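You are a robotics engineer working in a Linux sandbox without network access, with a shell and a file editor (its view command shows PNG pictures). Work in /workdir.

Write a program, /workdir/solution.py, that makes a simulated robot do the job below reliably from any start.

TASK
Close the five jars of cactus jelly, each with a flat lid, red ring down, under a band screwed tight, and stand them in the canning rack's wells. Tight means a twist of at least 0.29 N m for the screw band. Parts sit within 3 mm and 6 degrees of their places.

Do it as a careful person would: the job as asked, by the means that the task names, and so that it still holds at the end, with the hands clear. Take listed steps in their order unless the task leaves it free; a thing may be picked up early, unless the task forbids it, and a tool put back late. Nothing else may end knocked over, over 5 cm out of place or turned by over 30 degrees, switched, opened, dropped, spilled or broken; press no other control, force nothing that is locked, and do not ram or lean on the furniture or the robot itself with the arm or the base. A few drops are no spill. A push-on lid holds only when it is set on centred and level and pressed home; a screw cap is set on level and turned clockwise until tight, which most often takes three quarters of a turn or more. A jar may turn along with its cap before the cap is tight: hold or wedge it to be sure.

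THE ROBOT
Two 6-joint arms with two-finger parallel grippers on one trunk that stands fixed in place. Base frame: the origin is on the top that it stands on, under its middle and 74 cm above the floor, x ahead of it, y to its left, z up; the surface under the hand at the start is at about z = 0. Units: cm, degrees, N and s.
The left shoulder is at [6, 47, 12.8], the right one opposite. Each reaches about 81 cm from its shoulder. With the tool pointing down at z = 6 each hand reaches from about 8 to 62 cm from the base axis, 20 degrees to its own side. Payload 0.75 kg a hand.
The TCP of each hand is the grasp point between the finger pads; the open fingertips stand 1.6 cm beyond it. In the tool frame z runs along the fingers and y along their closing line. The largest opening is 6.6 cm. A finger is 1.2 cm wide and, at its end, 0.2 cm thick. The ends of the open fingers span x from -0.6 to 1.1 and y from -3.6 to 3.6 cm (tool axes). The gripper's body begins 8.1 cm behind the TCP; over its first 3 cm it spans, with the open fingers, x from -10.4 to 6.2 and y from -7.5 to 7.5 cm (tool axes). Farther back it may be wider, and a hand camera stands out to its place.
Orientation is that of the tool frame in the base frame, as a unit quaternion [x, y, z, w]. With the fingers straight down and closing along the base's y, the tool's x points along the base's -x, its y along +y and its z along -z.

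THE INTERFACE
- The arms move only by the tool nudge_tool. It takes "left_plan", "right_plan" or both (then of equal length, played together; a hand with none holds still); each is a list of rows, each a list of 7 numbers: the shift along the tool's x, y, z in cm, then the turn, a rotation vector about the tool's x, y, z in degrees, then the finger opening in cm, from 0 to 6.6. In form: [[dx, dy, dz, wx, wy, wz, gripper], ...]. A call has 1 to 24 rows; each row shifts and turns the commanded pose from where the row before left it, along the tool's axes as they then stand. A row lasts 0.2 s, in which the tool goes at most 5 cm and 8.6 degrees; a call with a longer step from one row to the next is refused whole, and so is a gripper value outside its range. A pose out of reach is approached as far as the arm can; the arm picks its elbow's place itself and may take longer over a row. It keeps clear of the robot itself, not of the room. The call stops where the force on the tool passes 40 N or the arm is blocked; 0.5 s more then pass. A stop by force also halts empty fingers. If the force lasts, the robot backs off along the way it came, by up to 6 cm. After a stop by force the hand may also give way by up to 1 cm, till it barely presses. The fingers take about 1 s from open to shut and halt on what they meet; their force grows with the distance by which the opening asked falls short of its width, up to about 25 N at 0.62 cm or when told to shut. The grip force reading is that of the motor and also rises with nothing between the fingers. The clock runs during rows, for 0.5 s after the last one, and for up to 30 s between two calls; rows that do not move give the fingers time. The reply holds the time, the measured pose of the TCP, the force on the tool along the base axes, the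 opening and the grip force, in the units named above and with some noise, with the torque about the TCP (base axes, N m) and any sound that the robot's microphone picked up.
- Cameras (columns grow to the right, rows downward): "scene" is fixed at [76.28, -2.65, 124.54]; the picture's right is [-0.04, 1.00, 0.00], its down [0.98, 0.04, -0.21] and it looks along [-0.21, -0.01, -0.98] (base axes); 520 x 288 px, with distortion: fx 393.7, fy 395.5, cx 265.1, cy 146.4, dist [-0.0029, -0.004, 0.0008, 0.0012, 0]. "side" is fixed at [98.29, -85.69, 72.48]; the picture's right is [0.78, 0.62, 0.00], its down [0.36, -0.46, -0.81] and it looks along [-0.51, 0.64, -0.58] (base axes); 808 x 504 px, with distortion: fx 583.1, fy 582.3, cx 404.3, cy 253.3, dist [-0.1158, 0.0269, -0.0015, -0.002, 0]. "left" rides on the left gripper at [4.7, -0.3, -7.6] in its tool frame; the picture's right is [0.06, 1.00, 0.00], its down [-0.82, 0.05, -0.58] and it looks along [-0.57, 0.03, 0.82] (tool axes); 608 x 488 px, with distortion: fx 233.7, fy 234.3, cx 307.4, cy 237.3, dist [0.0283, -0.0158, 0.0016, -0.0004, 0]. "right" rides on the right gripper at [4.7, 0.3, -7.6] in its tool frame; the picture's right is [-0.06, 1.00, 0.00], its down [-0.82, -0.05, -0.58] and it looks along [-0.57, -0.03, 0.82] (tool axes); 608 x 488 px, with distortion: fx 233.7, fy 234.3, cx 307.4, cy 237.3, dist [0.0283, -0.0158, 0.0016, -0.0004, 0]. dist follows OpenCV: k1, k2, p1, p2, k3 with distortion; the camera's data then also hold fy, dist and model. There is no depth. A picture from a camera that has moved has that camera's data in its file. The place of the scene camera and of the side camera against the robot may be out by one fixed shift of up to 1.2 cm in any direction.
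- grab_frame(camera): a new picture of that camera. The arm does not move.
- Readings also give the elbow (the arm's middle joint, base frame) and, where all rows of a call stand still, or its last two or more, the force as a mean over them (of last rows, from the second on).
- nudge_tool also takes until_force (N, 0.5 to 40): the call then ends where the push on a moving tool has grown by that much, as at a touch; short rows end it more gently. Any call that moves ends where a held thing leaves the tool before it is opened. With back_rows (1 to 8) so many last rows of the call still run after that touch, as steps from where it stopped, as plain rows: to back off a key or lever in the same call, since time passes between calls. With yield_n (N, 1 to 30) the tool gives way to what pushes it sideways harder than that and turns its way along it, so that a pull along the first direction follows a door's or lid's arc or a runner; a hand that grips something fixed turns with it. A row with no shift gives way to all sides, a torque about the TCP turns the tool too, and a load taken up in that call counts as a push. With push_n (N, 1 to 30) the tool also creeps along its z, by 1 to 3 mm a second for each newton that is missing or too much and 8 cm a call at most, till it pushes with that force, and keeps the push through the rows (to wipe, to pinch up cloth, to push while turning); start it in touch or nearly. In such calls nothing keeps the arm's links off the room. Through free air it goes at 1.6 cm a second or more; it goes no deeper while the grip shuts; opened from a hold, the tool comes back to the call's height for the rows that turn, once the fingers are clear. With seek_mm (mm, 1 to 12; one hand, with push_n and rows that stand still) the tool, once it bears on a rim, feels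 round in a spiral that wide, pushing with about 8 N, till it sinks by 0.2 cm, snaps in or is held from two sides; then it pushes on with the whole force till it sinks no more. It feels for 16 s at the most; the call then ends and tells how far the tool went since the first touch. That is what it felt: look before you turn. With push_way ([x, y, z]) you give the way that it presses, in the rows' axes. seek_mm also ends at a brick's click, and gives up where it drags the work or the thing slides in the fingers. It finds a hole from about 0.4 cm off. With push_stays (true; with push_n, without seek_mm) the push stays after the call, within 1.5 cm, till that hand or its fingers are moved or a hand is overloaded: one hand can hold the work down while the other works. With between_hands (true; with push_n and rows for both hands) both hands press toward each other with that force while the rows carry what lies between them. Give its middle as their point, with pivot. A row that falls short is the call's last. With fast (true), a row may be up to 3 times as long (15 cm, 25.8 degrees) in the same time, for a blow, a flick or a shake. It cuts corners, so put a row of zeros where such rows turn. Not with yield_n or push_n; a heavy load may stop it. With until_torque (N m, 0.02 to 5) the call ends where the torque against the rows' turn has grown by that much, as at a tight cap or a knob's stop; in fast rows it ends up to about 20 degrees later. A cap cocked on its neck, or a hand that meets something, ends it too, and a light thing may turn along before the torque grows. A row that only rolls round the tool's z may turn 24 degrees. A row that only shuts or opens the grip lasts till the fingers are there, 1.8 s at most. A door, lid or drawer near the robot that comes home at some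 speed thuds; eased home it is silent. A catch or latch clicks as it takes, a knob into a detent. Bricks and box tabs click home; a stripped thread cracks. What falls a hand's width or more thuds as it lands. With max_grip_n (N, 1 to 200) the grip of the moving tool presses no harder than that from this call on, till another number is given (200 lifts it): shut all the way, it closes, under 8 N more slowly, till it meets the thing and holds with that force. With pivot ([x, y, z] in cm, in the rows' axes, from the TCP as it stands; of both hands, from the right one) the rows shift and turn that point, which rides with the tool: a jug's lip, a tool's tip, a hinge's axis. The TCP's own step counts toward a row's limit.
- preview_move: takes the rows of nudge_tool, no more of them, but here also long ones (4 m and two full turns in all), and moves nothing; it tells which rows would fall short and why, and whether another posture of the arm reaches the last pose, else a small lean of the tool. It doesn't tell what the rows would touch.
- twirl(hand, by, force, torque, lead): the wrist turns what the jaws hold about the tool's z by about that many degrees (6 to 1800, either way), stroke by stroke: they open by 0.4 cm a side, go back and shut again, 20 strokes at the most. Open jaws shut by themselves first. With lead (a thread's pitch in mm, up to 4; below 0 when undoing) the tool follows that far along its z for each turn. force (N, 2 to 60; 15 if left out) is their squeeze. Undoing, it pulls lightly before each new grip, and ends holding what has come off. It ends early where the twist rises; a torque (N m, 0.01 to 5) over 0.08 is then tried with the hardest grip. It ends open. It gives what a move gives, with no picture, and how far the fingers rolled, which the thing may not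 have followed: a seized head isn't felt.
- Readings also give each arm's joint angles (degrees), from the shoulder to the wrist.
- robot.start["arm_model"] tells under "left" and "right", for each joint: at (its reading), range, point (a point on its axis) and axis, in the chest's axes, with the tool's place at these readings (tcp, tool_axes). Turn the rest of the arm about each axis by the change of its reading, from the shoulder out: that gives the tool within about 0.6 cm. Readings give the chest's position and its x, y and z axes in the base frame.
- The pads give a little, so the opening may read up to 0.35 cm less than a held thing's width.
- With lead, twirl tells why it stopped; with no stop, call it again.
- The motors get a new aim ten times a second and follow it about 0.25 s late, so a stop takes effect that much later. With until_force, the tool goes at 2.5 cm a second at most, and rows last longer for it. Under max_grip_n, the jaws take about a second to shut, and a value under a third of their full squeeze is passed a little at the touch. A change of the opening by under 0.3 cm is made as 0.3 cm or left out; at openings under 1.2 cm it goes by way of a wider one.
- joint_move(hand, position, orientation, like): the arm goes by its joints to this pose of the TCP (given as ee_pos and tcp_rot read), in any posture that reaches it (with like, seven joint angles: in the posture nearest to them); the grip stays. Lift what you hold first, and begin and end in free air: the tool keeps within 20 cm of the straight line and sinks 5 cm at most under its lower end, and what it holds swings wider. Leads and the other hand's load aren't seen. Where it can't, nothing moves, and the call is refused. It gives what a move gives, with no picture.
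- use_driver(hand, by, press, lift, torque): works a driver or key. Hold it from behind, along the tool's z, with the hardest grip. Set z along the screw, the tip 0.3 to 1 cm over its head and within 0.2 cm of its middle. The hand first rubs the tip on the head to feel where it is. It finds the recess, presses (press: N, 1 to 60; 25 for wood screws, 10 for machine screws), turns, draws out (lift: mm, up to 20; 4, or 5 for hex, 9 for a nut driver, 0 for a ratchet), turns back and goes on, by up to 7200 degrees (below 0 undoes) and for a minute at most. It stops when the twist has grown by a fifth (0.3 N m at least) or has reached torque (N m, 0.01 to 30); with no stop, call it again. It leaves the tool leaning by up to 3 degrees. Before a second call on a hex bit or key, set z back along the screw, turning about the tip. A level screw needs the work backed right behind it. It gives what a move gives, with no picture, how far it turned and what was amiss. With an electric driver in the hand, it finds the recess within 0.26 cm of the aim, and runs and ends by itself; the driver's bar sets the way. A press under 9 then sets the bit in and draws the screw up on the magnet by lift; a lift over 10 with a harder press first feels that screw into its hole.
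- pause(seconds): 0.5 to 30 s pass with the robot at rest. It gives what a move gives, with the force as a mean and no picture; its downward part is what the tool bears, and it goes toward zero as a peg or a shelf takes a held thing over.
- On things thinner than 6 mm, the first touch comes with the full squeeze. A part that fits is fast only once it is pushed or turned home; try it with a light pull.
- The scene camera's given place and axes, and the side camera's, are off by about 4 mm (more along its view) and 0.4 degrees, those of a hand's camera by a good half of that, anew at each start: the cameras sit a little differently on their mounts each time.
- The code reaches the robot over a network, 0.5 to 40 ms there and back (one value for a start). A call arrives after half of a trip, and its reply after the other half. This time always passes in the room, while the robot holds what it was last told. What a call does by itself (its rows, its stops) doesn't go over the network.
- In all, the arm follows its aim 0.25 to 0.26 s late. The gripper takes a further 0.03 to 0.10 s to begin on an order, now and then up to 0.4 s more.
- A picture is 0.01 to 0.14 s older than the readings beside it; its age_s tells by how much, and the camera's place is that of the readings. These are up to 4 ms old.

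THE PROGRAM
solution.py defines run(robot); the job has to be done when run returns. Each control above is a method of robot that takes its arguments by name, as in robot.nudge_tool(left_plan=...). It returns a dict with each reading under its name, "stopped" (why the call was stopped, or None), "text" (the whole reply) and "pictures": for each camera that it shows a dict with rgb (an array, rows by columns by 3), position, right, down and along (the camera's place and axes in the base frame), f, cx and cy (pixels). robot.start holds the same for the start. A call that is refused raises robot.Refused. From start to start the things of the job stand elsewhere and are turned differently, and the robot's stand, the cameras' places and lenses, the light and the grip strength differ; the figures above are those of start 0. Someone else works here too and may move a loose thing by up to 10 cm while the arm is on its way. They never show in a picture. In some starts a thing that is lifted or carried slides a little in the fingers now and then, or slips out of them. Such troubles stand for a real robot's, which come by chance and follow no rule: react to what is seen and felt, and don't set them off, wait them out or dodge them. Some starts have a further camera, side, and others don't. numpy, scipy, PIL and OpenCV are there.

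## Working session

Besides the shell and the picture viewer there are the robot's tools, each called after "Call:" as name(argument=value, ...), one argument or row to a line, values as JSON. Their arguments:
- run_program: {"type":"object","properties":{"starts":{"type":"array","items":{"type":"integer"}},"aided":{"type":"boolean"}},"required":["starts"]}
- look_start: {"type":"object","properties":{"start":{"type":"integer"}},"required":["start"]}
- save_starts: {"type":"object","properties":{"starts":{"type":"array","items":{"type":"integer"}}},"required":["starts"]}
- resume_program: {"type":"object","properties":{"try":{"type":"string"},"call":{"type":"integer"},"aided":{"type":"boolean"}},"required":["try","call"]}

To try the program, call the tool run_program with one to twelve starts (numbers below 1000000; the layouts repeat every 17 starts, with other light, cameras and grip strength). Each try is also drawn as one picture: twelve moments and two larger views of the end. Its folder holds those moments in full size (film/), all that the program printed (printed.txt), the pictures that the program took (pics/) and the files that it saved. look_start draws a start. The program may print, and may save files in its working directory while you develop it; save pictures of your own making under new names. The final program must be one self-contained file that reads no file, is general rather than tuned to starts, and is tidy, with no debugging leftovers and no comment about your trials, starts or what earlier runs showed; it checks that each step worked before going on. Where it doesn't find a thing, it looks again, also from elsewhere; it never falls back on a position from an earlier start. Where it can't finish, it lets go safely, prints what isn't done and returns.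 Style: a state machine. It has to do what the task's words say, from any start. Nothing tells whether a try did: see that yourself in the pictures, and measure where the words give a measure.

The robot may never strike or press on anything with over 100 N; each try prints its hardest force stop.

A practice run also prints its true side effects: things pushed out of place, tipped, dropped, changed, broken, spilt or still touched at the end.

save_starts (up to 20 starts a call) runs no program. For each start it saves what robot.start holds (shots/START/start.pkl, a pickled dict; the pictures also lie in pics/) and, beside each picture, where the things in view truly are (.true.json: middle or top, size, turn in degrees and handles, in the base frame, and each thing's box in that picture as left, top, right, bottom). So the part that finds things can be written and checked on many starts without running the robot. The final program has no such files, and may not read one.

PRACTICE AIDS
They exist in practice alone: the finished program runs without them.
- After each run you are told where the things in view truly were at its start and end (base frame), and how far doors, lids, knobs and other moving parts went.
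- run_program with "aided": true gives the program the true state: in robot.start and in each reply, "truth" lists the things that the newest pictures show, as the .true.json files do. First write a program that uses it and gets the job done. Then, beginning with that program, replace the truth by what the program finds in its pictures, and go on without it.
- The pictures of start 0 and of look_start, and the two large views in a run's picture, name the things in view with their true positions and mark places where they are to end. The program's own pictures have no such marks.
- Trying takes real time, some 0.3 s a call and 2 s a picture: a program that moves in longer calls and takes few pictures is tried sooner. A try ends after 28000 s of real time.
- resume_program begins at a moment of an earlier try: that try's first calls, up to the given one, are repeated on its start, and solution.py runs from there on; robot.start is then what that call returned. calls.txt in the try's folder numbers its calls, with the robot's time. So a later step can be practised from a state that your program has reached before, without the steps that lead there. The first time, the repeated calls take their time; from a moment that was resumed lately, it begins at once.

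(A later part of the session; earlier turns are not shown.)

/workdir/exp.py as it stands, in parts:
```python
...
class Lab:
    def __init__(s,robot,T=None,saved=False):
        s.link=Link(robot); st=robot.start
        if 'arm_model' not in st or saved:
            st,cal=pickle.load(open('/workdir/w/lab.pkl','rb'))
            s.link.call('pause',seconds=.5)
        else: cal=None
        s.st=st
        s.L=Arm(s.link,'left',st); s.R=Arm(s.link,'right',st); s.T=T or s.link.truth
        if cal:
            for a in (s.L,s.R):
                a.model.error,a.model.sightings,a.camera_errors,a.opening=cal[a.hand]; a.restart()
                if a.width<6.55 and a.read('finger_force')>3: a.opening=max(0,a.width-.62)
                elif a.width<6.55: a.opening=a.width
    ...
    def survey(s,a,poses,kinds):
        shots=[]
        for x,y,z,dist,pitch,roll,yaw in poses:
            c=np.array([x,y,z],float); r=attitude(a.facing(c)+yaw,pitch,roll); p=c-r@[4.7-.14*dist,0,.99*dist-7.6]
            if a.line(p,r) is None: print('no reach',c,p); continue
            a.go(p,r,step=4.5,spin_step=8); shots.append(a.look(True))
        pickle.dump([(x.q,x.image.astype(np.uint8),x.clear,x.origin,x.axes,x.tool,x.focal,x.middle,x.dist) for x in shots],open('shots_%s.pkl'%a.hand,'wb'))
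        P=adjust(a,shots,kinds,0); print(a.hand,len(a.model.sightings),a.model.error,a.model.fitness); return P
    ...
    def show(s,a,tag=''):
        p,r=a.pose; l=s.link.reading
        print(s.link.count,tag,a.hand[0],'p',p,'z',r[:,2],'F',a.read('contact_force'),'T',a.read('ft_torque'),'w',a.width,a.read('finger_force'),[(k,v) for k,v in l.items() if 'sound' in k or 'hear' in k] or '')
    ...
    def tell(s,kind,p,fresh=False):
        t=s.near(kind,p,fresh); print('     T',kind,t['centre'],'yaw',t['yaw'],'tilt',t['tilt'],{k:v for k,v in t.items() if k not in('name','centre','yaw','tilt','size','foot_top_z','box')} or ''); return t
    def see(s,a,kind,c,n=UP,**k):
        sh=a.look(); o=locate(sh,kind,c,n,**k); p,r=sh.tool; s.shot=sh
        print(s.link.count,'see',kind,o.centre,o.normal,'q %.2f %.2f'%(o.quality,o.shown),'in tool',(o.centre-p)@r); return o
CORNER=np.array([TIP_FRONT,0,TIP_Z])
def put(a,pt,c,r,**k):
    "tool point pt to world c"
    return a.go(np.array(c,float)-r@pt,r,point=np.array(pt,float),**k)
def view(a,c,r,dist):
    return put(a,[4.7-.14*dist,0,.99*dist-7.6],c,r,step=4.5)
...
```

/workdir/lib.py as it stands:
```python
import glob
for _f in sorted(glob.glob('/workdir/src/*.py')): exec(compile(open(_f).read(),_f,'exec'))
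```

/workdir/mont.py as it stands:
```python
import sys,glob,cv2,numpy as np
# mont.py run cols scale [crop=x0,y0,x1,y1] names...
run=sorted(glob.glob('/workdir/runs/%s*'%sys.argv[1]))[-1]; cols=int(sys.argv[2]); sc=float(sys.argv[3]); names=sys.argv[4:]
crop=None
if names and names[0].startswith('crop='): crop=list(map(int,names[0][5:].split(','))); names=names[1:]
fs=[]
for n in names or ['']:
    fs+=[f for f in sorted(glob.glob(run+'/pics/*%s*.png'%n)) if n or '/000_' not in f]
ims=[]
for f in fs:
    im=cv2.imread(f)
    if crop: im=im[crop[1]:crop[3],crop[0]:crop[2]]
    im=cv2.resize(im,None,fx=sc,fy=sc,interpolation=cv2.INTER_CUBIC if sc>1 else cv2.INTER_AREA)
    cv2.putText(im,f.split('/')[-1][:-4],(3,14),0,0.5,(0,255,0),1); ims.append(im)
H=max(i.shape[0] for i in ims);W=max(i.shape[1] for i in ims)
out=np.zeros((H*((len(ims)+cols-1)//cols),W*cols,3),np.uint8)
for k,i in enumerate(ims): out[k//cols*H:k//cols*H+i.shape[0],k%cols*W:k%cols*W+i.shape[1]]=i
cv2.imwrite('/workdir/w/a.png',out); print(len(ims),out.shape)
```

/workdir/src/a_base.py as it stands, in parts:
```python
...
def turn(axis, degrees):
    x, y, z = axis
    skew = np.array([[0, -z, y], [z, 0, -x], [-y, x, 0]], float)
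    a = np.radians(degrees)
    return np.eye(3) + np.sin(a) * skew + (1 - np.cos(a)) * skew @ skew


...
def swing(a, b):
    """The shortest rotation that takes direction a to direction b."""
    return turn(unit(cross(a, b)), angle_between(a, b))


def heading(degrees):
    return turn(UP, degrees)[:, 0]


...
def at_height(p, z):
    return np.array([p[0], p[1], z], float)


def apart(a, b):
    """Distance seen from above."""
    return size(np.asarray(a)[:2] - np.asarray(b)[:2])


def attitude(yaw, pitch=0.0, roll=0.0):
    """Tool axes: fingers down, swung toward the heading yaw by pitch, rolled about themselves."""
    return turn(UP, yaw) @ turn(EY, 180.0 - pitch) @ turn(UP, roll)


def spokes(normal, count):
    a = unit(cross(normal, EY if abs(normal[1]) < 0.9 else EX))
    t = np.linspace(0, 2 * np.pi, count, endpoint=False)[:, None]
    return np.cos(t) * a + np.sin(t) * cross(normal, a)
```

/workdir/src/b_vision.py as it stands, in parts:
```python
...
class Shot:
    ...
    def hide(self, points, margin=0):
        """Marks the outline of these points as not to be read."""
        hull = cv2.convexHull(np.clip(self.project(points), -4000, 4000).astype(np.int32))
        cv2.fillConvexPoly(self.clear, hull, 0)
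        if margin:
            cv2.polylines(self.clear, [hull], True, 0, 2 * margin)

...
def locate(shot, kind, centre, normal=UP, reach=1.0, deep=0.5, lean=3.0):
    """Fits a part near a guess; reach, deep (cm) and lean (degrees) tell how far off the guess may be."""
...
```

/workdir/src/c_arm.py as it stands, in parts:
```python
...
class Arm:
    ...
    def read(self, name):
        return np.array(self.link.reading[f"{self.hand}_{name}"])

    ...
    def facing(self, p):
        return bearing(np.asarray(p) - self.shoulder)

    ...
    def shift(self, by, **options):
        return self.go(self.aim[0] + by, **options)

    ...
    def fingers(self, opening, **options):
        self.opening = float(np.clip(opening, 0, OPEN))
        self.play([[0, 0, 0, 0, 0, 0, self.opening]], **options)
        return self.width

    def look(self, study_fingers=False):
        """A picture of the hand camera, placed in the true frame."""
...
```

```bash
cd /workdir && head -14 runs/012_start0/printed.txt; python mont.py 012 4 0.9 crop=100,40,508,340 _left
```

```text
3 see band [35.56 28.37  2.75] [0.01 0.01 1.  ] q 0.75 1.00 in tool [-0.75  0.06  5.24]
11 see band [35.73 28.19  2.83] [0.02 0.01 1.  ] q 0.63 0.98 in tool [-2.14  0.01  1.04]
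12 closed 6.50 l p [33.88 29.53  3.03] z [ 0.29 -0.19 -0.94] F [-5.2  4.2  8. ] T [ 0.    0.   -0.08] w 5.85 1.9 
13 see band [36.15 28.02  2.82] [0.02 0.01 1.  ] q 0.60 0.93 in tool [-2.52  0.01  1.18]
15 lifted l p [33.94 29.52  5.63] z [ 0.29 -0.18 -0.94] F [ 1.2  1.  -3.8] T [-0.05 -0.04 -0.02] w 5.79 0.1 
16 see band [35.51 28.12  3.72] [-0.02 -0.04  1.  ] q 0.26 0.92 in tool [-1.32 -0.28  2.53]
     T band [36.4, 27.8, 1.8] yaw -79.0 tilt 0 
23 see band [36.4  27.91  2.78] [0.01 0.01 1.  ] q 0.74 1.00 in tool [-0.86  0.33  5.09]
31 see band [36.35 27.84  2.82] [0.02 0.   1.  ] q 0.63 0.97 in tool [-2.06  0.06  1.05]
32 closed 6.24 l p [34.27 28.73  3.06] z [ 0.29 -0.18 -0.94] F [-2.1 -2.7  8.2] T [-0.19  0.28  0.16] w 5.55 1.4 
33 see band [36.78 27.07  2.8 ] [0.02 0.   1.  ] q 0.59 0.91 in tool [-2.74  0.04  1.31]
35 lifted l p [34.39 29.36  5.4 ] z [ 0.29 -0.17 -0.94] F [ 1.2 -1.1 -4.6] T [-0.03 -0.06  0.04] w 5.49 0.0 
36 see band [35.9  28.23  4.09] [ 0.04 -0.08  1.  ] q 0.27 0.90 in tool [-1.37 -0.08  1.92]
  ! 37 stopped in row 6 (left hand): the force on the tool passed its limit at 56 N (the readings are from after the stop); the commanded pose is now the measured one {}
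21 (1620, 1468, 3)
```

View /workdir/w/a.png

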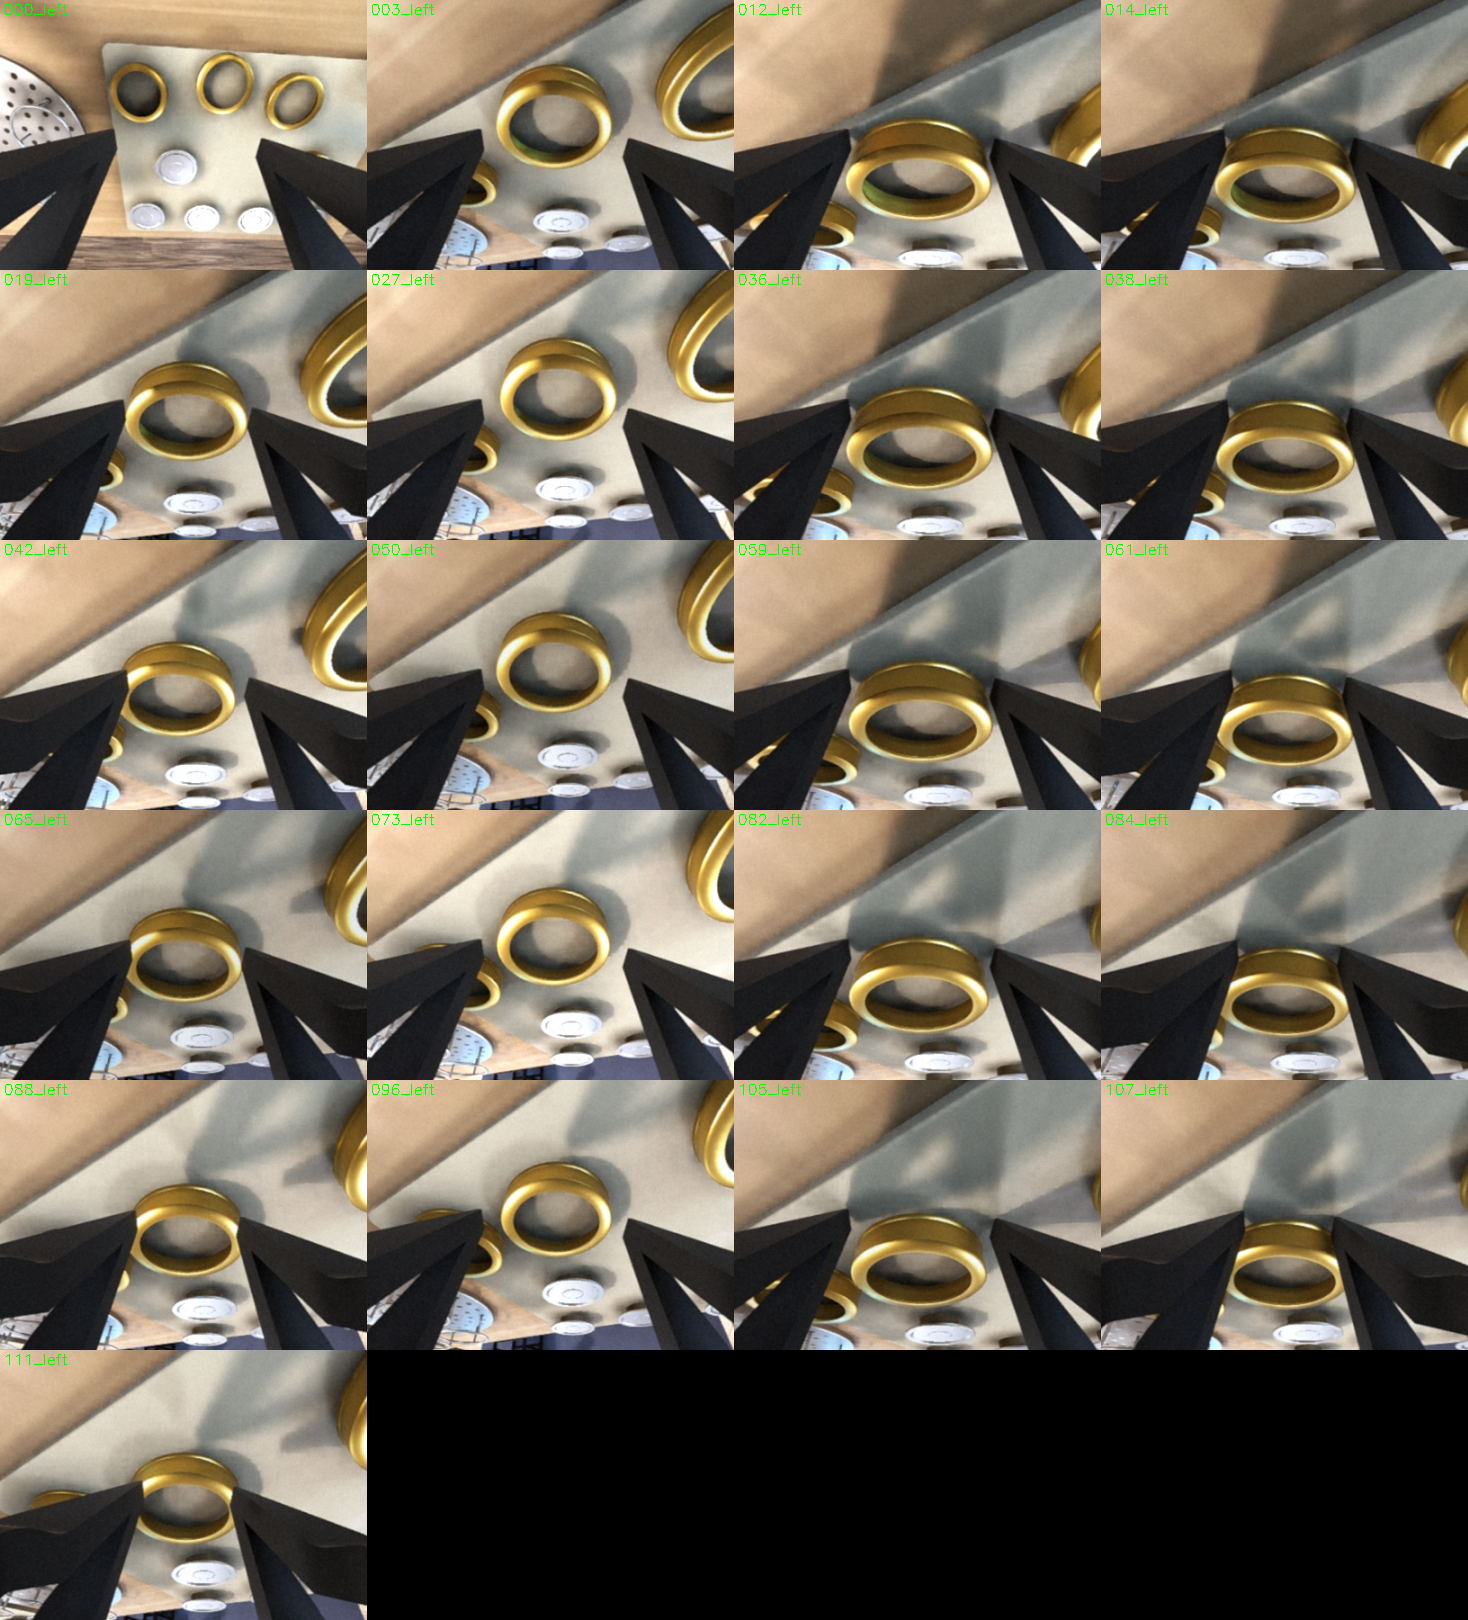

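```bash
cd /workdir && cat >> exp.py <<'EOF'
def ring(c,n,r,h=0): return c+h*n+r*spokes(n,24)
def in_tool(sh,o): p,r=sh.tool; return (o.centre-p)@r,o.normal@r
def pinch_band(b,a,c,pitch=15,side_=1,depth=.55):
    yaw=a.facing(c); r=attitude(yaw,pitch)
    put(a,CORNER,at_height(c,7),r); o=b.see(a,'band',c,reach=2.5); c=o.centre
    tip=np.array([.4,0,TIP_Z]); g=c-side_*3.25*r[:,1]-(depth-.5*np.sin(pitch*RADIAN))*UP
    a.opening=2.6; put(a,tip,g+1.5*UP,r,exact=.1); put(a,tip,g,r,step=.7,exact=.08); o=b.see(a,'band',c,reach=.6)
    a.fingers(0); b.show(a,'pinched'); a.shift(3*UP,step=1); o=b.see(a,'band',c+3*UP,reach=1,lean=10); return in_tool(b.shot,o)
def level(r,n): return swing(r@n,UP)@r
def carry_jar(b,a,c,to,pitch=40,h=6):
    yaw=a.facing(c); r=attitude(yaw,pitch); f=heading(yaw)
    view(a,c,attitude(yaw,25),17); c=b.see(a,'jar',c,reach=2).centre
    g=c-(9.6-h)*UP-.82*f
    put(a,CORNER,g-3*f+5*UP,r); put(a,CORNER,g-1.2*f,r,exact=.08); put(a,CORNER,g+.15*f,r,step=.4)
    a.fingers(5.7); b.show(a,'jar closed'); put(a,CORNER,g+12*UP,r,step=2)
    yaw=a.facing(to); f=heading(yaw); g2=to-(9.6-h)*UP-.82*f
    mid=np.array([44,-10,g[2]+12]); put(a,CORNER,mid,attitude(a.facing(mid),pitch+10)@turn(EY,10)); r=attitude(yaw,pitch)
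    put(a,CORNER,g2+5*UP,r); put(a,CORNER,g2+.8*UP,r,exact=.1); put(a,CORNER,g2-.1*UP,r,step=.3); b.show(a,'jar down'); a.fingers(6.6); a.shift(-2*f,step=1); b.tell('jar',to[:2],True); a.shift(-2*f+10*UP)
def take_lid(b,a,c,pitch=20,off=.85):
    yaw=a.facing(c); r=attitude(yaw,pitch); f=heading(yaw)
    put(a,CORNER,at_height(c,6)-off*f,r); c=b.see(a,'lid',c,reach=2.5).centre
    g=c-off*f-.55*UP
    put(a,CORNER,g-.8*f+.2*UP,r,step=1.5); put(a,CORNER,g,r,exact=.06); b.see(a,'lid',c,reach=.6)
    a.fingers(5.9); b.show(a,'lid closed'); a.shift(3*UP,step=1); o=b.see(a,'lid',c+3*UP,reach=1,lean=10); return in_tool(b.shot,o)
EOF
cat > solution.py <<'EOF'
import sys; sys.path.insert(0,'/workdir')
from exp import *
def run(robot):
    b=Lab(robot,saved=True); a=b.L
    ct,nt=pinch_band(b,a,np.array([37.15,17.3,2.65]))
    to=np.array([46,33,2.9]); r=level(attitude(a.facing(to),15),nt); put(a,ct,to+3*UP,r); put(a,ct,to,r,step=1); a.fingers(2.6); a.shift(5*UP); b.tell('band',to[:2],True)
    a.opening=6.6; a.go([36,38,18])
    b.R.go([30,-36,24],attitude(20))
    S=np.array([38.5,17.,10.6]); carry_jar(b,b.R,np.array([35.25,-35.4,10.6]),S+[1,-.7,0]); b.R.go([42,-15,28],attitude(40,20))
    ct,nt=take_lid(b,a,np.array([48.27,22.4,2.58]))
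    r=level(attitude(a.facing(S),20),nt); a.go(at_height(a.aim[0],17)); put(a,ct,S+5*UP,r)
    for gap in (5,2.,.35):
        sh=a.look(); p,R=sh.tool; o=locate(sh,'lid',p+R@ct,R@nt,reach=.3,deep=.2); ct,nt=in_tool(sh,o); sh.hide(np.vstack([ring(o.centre,o.normal,3.45),ring(o.centre,o.normal,3.45,-.35)]),2)
        j=locate(sh,'jar',S,reach=2.5 if gap==5 else .4,deep=.4); print('lid',o.centre,o.normal,ct,'%.2f'%o.quality,'jar',j.centre,j.normal,'%.2f %.2f'%(j.quality,j.shown)); 
        if gap>1: S=j.centre; put(a,ct,S+(2 if gap==5 else .35)*UP,level(r,nt),step=1,exact=.05)
    a.fingers(6.6); a.shift(-.8*heading(a.facing(S)),step=.5); a.shift(4*UP); b.see(a,'lid',S+.1*UP,reach=.6); b.tell('lid',S,True); b.tell('jar',S); print(b.link.count)
EOF
```

```text
(no output)
```

Call:
run_program(
  starts=[0],
  aided=true,
)

```text
start 0: the program ran to its end; ended at 73 s after 72 calls; force stops 0; side effects: none; picture: runs/013_start0/film.png
truly, at the start (base frame, cm): canning rack middle [45.5, -4.0, 1.9], turned 92.0 degrees; jelly jar middle [60.8, -47.2, 5.8], turned -63.0 degrees; flat lid middle [59.2, 17.0, 2.4], turned 89.0 degrees; jelly jar middle [55.9, -27.6, 5.8], turned 163.0 degrees; flat lid middle [59.3, 27.4, 2.4], turned 89.0 degrees; jelly jar middle [45.8, -31.3, 5.8], turned 0.0 degrees; flat lid middle [59.4, 37.8, 2.4], turned 89.0 degrees; jelly jar middle [32.1, -56.2, 3.4], turned 2.0 degrees; flat lid middle [59.5, 48.2, 2.4], turned 89.0 degrees; jelly jar middle [35.0, -34.8, 5.8], turned -8.0 degrees; flat lid middle [48.2, 22.3, 2.4], turned 89.0 degrees; screw band middle [37.2, 17.2, 1.8], turned 89.0 degrees; screw band middle [35.6, 28.2, 1.8], turned -80.0 degrees; screw band middle [37.4, 38.0, 1.8],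 turned 89.0 degrees; screw band middle [32.9, 51.1, 1.5], turned 91.0 degrees; screw band middle [48.4, 44.2, 1.8], turned 45.0 degrees
truly, at the end (base frame, cm): canning rack middle [45.5, -4.0, 1.9], turned 92.0 degrees; jelly jar middle [60.8, -47.2, 5.8], turned -63.0 degrees; flat lid middle [59.2, 17.0, 2.4], turned 89.0 degrees; jelly jar middle [56.0, -27.6, 5.8], turned 163.0 degrees; flat lid middle [59.3, 27.4, 2.4], turned 89.0 degrees; jelly jar middle [45.8, -31.3, 5.8], turned 0.0 degrees; flat lid middle [59.4, 37.8, 2.4], turned 89.0 degrees; jelly jar middle [32.1, -56.2, 3.4], turned 2.0 degrees; flat lid middle [59.5, 48.2, 2.4], turned 89.0 degrees; jelly jar middle [38.1, -36.7, 4.4], turned 104.0 degrees; flat lid middle [38.4, 19.0, 2.8], turned 75.0 degrees; screw band middle [40.3, 18.9, 1.8], turned 90.0 degrees; screw band middle [35.6, 28.2, 1.8], turned -80.0 degrees; screw band middle [37.4, 38.0, 1.8], turned 89.0 degrees; screw band middle [32.9, 51.1, 1.5], turned 91.0 degrees; screw band middle [48.4, 44.2, 1.8], turned 45.0 degrees
3 see band [37.18 17.33  2.71] [-0.02 -0.    1.  ] q 0.70 1.00 in tool [0.71 0.08 5.71]
10 see band [36.77 17.31  3.45] [0.01 0.   1.  ] q 0.08 0.73 in tool [0.4  3.04 0.45]
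11 pinched l p [34.94 14.9   4.04] z [ 0.18 -0.19 -0.96] F [ 2.1 -3.  -2.7] T [-0.03 -0.07  0.06] w 0.0 19.6 
13 see band [37.56 18.38  4.81] [-0.04 -0.06  1.  ] q 0.18 0.66 in tool [0.84 4.34 1.91]
     T band [37.4, 38.0, 1.8] yaw 89.0 tilt 0 
22 see jar [ 35.26 -35.47  10.6 ] [-0.01 -0.    1.  ] q 0.88 1.00 in tool [ 2.3  -0.22  9.48]
31 jar closed r p [ 33.5  -36.16   7.82] z [ 0.59  0.23 -0.77] F [-9.1 -5.2  2.8] T [-0.03 -0.06  0.02] w 6.54 23.4 
  ! 32 stopped in row 5 (right hand): the held thing left the tool; the commanded pose is now the measured one {}
40 jar down r p [38.64 14.57  8.14] z [ 0.3   0.57 -0.77] F [ 8.7 16.8 -1.5] T [-0.13  0.05  0.01] w 5.61 0.1 
     T jar [56.0, -27.6, 5.8] yaw 163.0 tilt 0 
47 see lid [48.25 22.42  2.59] [0. 0. 1.] q 0.80 1.00 in tool [0.2  0.26 4.55]
50 see lid [48.18 22.44  2.62] [0.   0.01 1.  ] q 0.72 0.96 in tool [-1.05  0.08  1.33]
51 lid closed l p [47.08 23.08  3.45] z [ 0.3  -0.17 -0.94] F [-2.   1.5  1.3] T [ 0.07  0.12 -0.06] w 6.21 11.7 
53 see lid [48.43 22.39  5.61] [-0. -0.  1.] q 0.70 0.94 in tool [-1.19  0.01  1.31]
lid [38.31 16.96 15.67] [-0.   -0.01  1.  ] [-1.18 -0.    1.29] 0.73 jar [38.39 18.81  7.65] [ 0.   -0.01  1.  ] 0.13 1.00
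lid [38.37 18.78  9.73] [0.   0.01 1.  ] [-1.18  0.01  1.29] 0.67 jar [38.32 19.3   7.79] [0. 0. 1.] 0.00 0.42
lid [38.2  19.24  8.27] [0.01 0.   1.  ] [-1.18  0.01  1.27] 0.59 jar [38.03 19.73  7.74] [0. 0. 1.] 0.00 0.18
71 see lid [38.15 19.41  6.89] [ 0.   -0.01  1.  ] q 0.12 1.00 in tool [ 0.13 -0.1   6.66]
     T lid [38.4, 19.0, 2.8] yaw 75.0 tilt 0 
     T jar [56.0, -27.6, 5.8] yaw 163.0 tilt 0 
72
```

```bash
cd /workdir && head -8 runs/013_start0/printed.txt; python mont.py 013 4 0.9 crop=100,40,508,340 _left
```

```text
3 see band [37.18 17.33  2.71] [-0.02 -0.    1.  ] q 0.70 1.00 in tool [0.71 0.08 5.71]
10 see band [36.77 17.31  3.45] [0.01 0.   1.  ] q 0.08 0.73 in tool [0.4  3.04 0.45]
11 pinched l p [34.94 14.9   4.04] z [ 0.18 -0.19 -0.96] F [ 2.1 -3.  -2.7] T [-0.03 -0.07  0.06] w 0.0 19.6 
13 see band [37.56 18.38  4.81] [-0.04 -0.06  1.  ] q 0.18 0.66 in tool [0.84 4.34 1.91]
     T band [37.4, 38.0, 1.8] yaw 89.0 tilt 0 
22 see jar [ 35.26 -35.47  10.6 ] [-0.01 -0.    1.  ] q 0.88 1.00 in tool [ 2.3  -0.22  9.48]
31 jar closed r p [ 33.5  -36.16   7.82] z [ 0.59  0.23 -0.77] F [-9.1 -5.2  2.8] T [-0.03 -0.06  0.02] w 6.54 23.4 
  ! 32 stopped in row 5 (right hand): the held thing left the tool; the commanded pose is now the measured one {}
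11 (810, 1468, 3)
```

View /workdir/w/a.png

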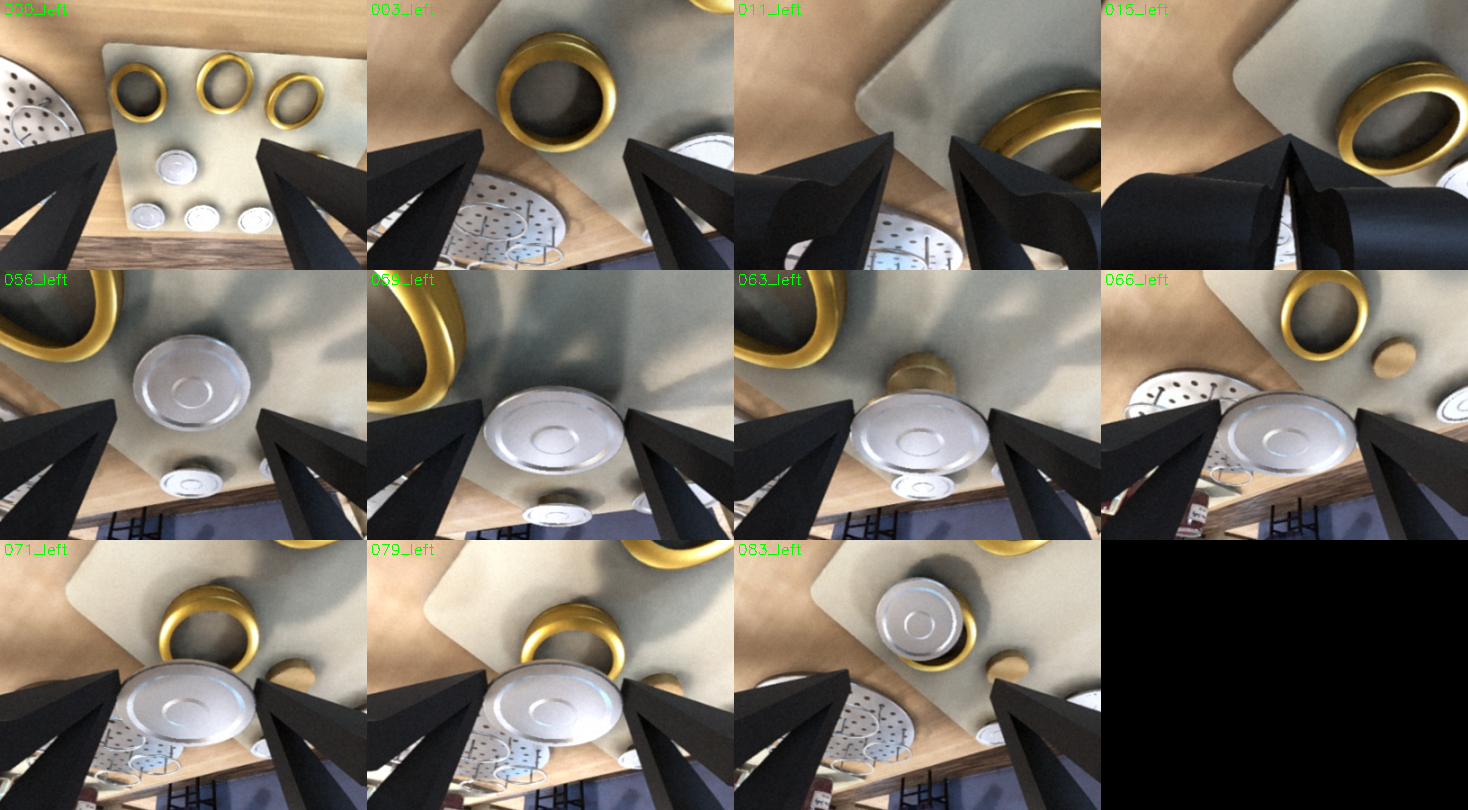

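```bash
cd /workdir && ls runs/013_start0/film | head -30; sed -n 1,36p runs/013_start0/calls.txt | cut -c1-200; python -c "
import cv2,numpy as np
a=[cv2.imread('runs/013_start0/pics/%s.png'%n) for n in ('011_left','015_left')]
cv2.imwrite('w/a.png',np.hstack(a))"
```

```text
00_0s.png
01_5s.png
02_11s.png
03_22s.png
04_28s.png
05_33s.png
06_39s.png
07_45s.png
08_51s.png
09_63s.png
10_69s.png
11_73s.png
1 1.1 s pause
2 3.2 s nudge_tool
3 3.2 s grab_frame
4 4.4 s nudge_tool
5 5.1 s nudge_tool
6 5.8 s nudge_tool
7 7.1 s nudge_tool
8 7.8 s nudge_tool
9 8.7 s nudge_tool
10 8.7 s grab_frame
11 9.9 s nudge_tool
12 11.2 s nudge_tool
13 11.2 s grab_frame
14 13.2 s nudge_tool
15 14.5 s nudge_tool
16 15.6 s nudge_tool
17 16.7 s nudge_tool
18 16.7 s grab_frame
19 18.6 s nudge_tool
20 20.9 s nudge_tool
21 22.4 s nudge_tool
22 22.4 s grab_frame
23 23.8 s nudge_tool
24 24.9 s nudge_tool
25 25.9 s nudge_tool
26 26.7 s nudge_tool
27 27.4 s nudge_tool
28 28.1 s nudge_tool
29 28.8 s nudge_tool
30 30.3 s nudge_tool
31 31.2 s nudge_tool
32 33.2 s nudge_tool
33 36.2 s nudge_tool
34 38.7 s nudge_tool
35 39.8 s nudge_tool
36 40.8 s nudge_tool
```

View /workdir/w/a.png

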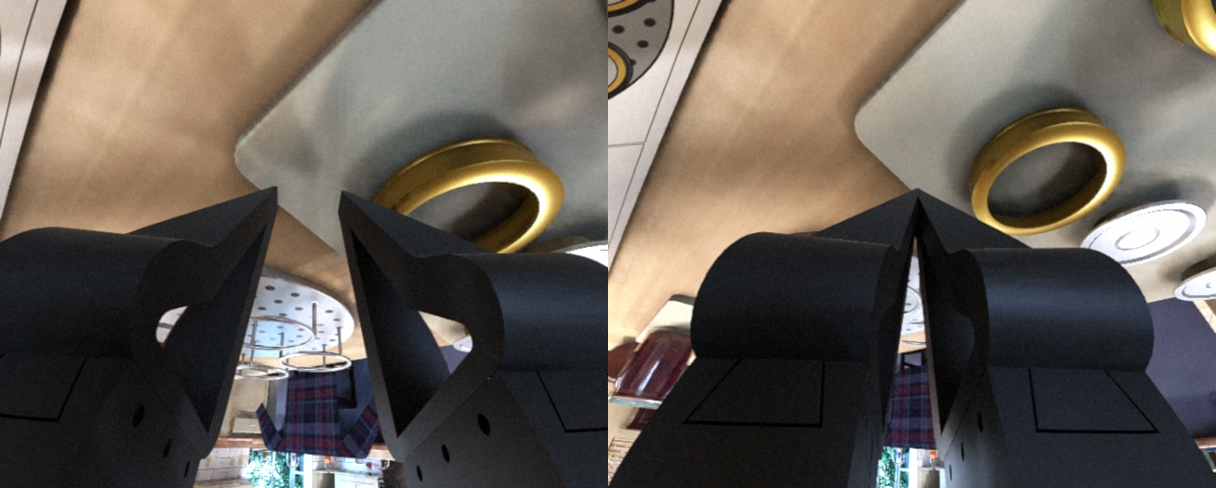

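View /workdir/runs/013_start0/film.png

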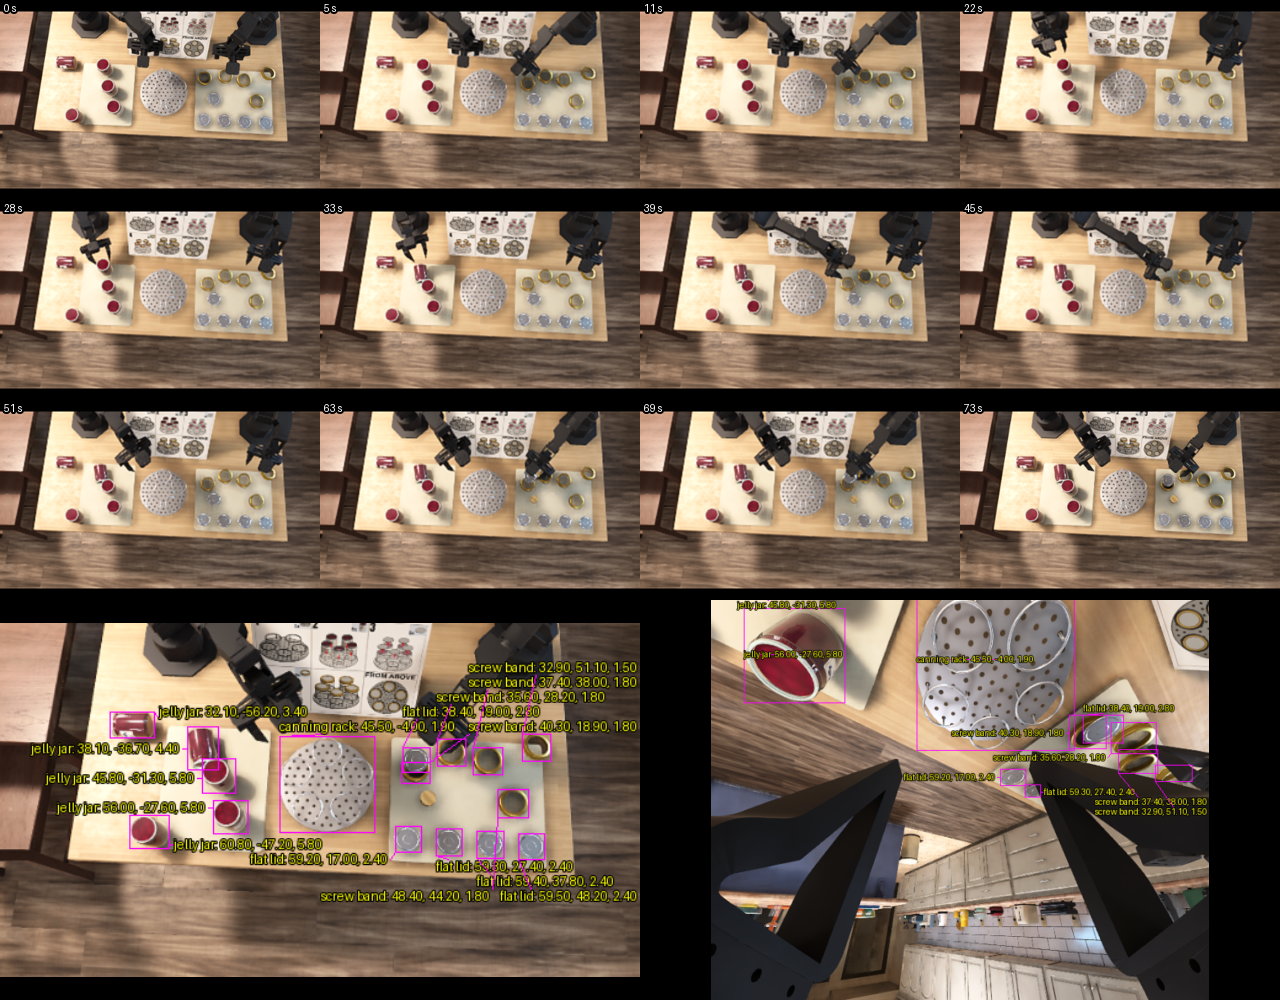

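```bash
cd /workdir && cat > solution.py <<'EOF'
import sys; sys.path.insert(0,'/workdir')
from exp import *
def run(robot):
    b=Lab(robot,saved=True); a=b.L
    c=np.array([37.15,17.3,2.65]); r=attitude(a.facing(c),15); tip=np.array([.4,0,TIP_Z])
    put(a,CORNER,at_height(c,7),r); c=b.see(a,'band',c,reach=2.5).centre
    g=c-3.25*r[:,1]; a.fingers(2.6)
    for h in (3,2,1.2,.6,.2,-.2,-.5):
        put(a,tip,g+h*UP,r,step=1); b.show(a,h); b.tell('band',c[:2],True)
    a.fingers(0); b.show(a); a.shift(3*UP,step=1); b.tell('band',c[:2],True); a.look(); a.shift(-2.8*UP,step=1); a.fingers(2.6); a.shift(10*UP)
    a=b.R; a.go([30,-36,24],attitude(20)); c=np.array([35.25,-35.4,10.6]); pitch=40;h=6
    yaw=a.facing(c); r=attitude(yaw,pitch); f=heading(yaw)
    view(a,c,attitude(yaw,25),17); c=b.see(a,'jar',c,reach=2).centre
    g=c-(9.6-h)*UP-.82*f
    put(a,CORNER,g-3*f+5*UP,r); put(a,CORNER,g-1.2*f,r,exact=.08); put(a,CORNER,g+.15*f,r,step=.4)
    a.fingers(5.7); b.show(a,'jar closed')
    for z in (2,4,6,8,10,12,1,12,1,12):
        ok=put(a,CORNER,g+z*UP,r,step=1 if b.link.count<62 else 2); print(z,a.width,a.read('finger_force'))
        if not ok: break
EOF
```

```text
(no output)
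```

Call:
run_program(
  starts=[0],
  aided=true,
)

```text
start 0: the program ran to its end; ended at 33 s after 40 calls; force stops 0; side effects: none; picture: runs/014_start0/film.png
truly, at the start (base frame, cm): canning rack middle [45.5, -4.0, 1.9], turned 92.0 degrees; jelly jar middle [60.8, -47.2, 5.8], turned -63.0 degrees; flat lid middle [59.2, 17.0, 2.4], turned 89.0 degrees; jelly jar middle [55.9, -27.6, 5.8], turned 163.0 degrees; flat lid middle [59.3, 27.4, 2.4], turned 89.0 degrees; jelly jar middle [45.8, -31.3, 5.8], turned 0.0 degrees; flat lid middle [59.4, 37.8, 2.4], turned 89.0 degrees; jelly jar middle [32.1, -56.2, 3.4], turned 2.0 degrees; flat lid middle [59.5, 48.2, 2.4], turned 89.0 degrees; jelly jar middle [35.0, -34.8, 5.8], turned -8.0 degrees; flat lid middle [48.2, 22.3, 2.4], turned 89.0 degrees; screw band middle [37.2, 17.2, 1.8], turned 89.0 degrees; screw band middle [35.6, 28.2, 1.8], turned -80.0 degrees; screw band middle [37.4, 38.0, 1.8], turned 89.0 degrees; screw band middle [32.9, 51.1, 1.5], turned 91.0 degrees; screw band middle [48.4, 44.2, 1.8], turned 45.0 degrees
truly, at the end (base frame, cm): canning rack middle [45.5, -4.0, 1.9], turned 92.0 degrees; jelly jar middle [60.8, -47.2, 5.8], turned -63.0 degrees; flat lid middle [59.2, 17.0, 2.4], turned 89.0 degrees; jelly jar middle [55.9, -27.6, 5.8], turned 163.0 degrees; flat lid middle [59.3, 27.4, 2.4], turned 89.0 degrees; jelly jar middle [45.8, -31.3, 5.8], turned 0.0 degrees; flat lid middle [59.4, 37.8, 2.4], turned 89.0 degrees; jelly jar middle [32.1, -56.2, 3.4], turned 2.0 degrees; flat lid middle [59.5, 48.2, 2.4], turned 89.0 degrees; jelly jar middle [36.6, -33.9, 4.4], turned -68.0 degrees; flat lid middle [48.2, 22.3, 2.4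], turned 89.0 degrees; screw band middle [36.9, 17.2, 1.8], turned 91.0 degrees; screw band middle [35.6, 28.2, 1.8], turned -80.0 degrees; screw band middle [37.4, 38.0, 1.8], turned 89.0 degrees; screw band middle [32.9, 51.1, 1.5], turned 91.0 degrees; screw band middle [48.4, 44.2, 1.8], turned 45.0 degrees
3 see band [37.15 17.32  2.7 ] [-0.01 -0.01  1.  ] q 0.70 1.00 in tool [0.68 0.15 5.64]
5 3 l p [34.83 15.03  7.19] z [ 0.18 -0.17 -0.97] F [-5.2  5.   0.9] T [ 0.12  0.09 -0.08] w 2.61 0.1 
     T band [37.2, 17.2, 1.8] yaw 89.0 tilt 0 
7 2 l p [34.94 14.95  6.35] z [ 0.19 -0.18 -0.96] F [ 0.  -0.3  3.2] T [ 0.06  0.07 -0.05] w 2.61 0.0 
     T band [37.2, 17.2, 1.8] yaw 89.0 tilt 0 
9 1.2 l p [34.82 15.09  5.44] z [ 0.18 -0.17 -0.97] F [ 1.9 -0.8  3.4] T [ 0.08  0.08 -0.06] w 2.61 0.0 
     T band [37.2, 17.2, 1.8] yaw 89.0 tilt 0 
11 0.6 l p [34.88 14.99  4.91] z [ 0.19 -0.18 -0.97] F [-0.1 -0.8  2.8] T [0.08 0.11 0.  ] w 2.61 0.1 
     T band [37.2, 17.2, 1.8] yaw 89.0 tilt 0 
13 0.2 l p [34.88 15.06  4.49] z [ 0.19 -0.18 -0.97] F [ 0.9 -0.4  3.1] T [ 0.08  0.07 -0.04] w 2.61 0.0 
     T band [37.2, 17.2, 1.8] yaw 89.0 tilt 0 
15 -0.2 l p [34.94 14.98  4.07] z [ 0.19 -0.18 -0.97] F [-0.6 -1.2  3.9] T [0.1  0.04 0.07] w 2.61 0.1 
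     T band [37.2, 17.2, 1.8] yaw 89.0 tilt 0 
17 -0.5 l p [34.9  14.93  3.81] z [ 0.18 -0.18 -0.97] F [-1.4  1.1  2.9] T [ 0.04 -0.11 -0.07] w 2.61 0.0 
     T band [37.2, 17.2, 1.8] yaw 89.0 tilt 0 
19  l p [34.95 14.93  3.81] z [ 0.19 -0.18 -0.97] F [0.1 0.1 5.2] T [ 0.1   0.13 -0.05] w 0.87 25.1 
     T band [37.1, 17.2, 5.0] yaw 91.0 tilt 0 
28 see jar [ 35.24 -35.46  10.57] [-0.02 -0.01  1.  ] q 0.93 1.00 in tool [ 2.3  -0.2   9.47]
37 jar closed r p [ 33.47 -36.15   7.79] z [ 0.59  0.23 -0.78] F [-4.4 -1.8  0.7] T [ 0.15 -0.03  0.  ] w 6.54 23.7 
2 6.54 23.3
4 6.09 10.8
  ! 40 stopped in row 1 (right hand): the held thing left the tool; the commanded pose is now the measured one {}
6 5.61 0.1
```

```bash
cd /workdir && cat > solution.py <<'EOF'
import sys; sys.path.insert(0,'/workdir')
from exp import *
def run(robot):
    b=Lab(robot); a=b.R
    P=b.survey(a,[(42,-36,10,26,5,0,0),(45,-42,10,24,5,-70,0),(50,-36,10,26,30,0,0),(46,-36,10,24,15,70,0)],('jar',))
    c=min(P.values(),key=lambda p:apart(p,[35,-35])); pitch=40;h=6; a.go([30,-36,24],attitude(20))
    for rep in range(3):
      yaw=a.facing(c); r=attitude(yaw,pitch); f=heading(yaw)
      view(a,c,attitude(yaw,25),17); o=locate(a.look(),'jar',c,reach=3); c=o.centre
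      if o.quality<.5: print('lost'); return
      g=c-(9.6-h)*UP-.82*f
      put(a,CORNER,g-3*f+5*UP,r); put(a,CORNER,g-1.2*f,r,exact=.08); put(a,CORNER,g+.15*f,r,step=.4)
      W=[a.width,a.fingers(0),float(a.read('finger_force'))]
      for z in ([0,0,2],[0,0,4],[0,0,6],[0,0,10],[0,-10,10],[0,0,10],[0,0,1]):
        ok=put(a,CORNER,g+z,r,step=2); W.append(a.width)
        if not ok: print(W); return
      put(a,CORNER,g,r,step=.4); W.append(a.fingers(6.6)); a.shift(-2*f,step=1); W.append(a.width); print(W); a.shift(8*UP-f)
EOF
```

```text
(no output)
```

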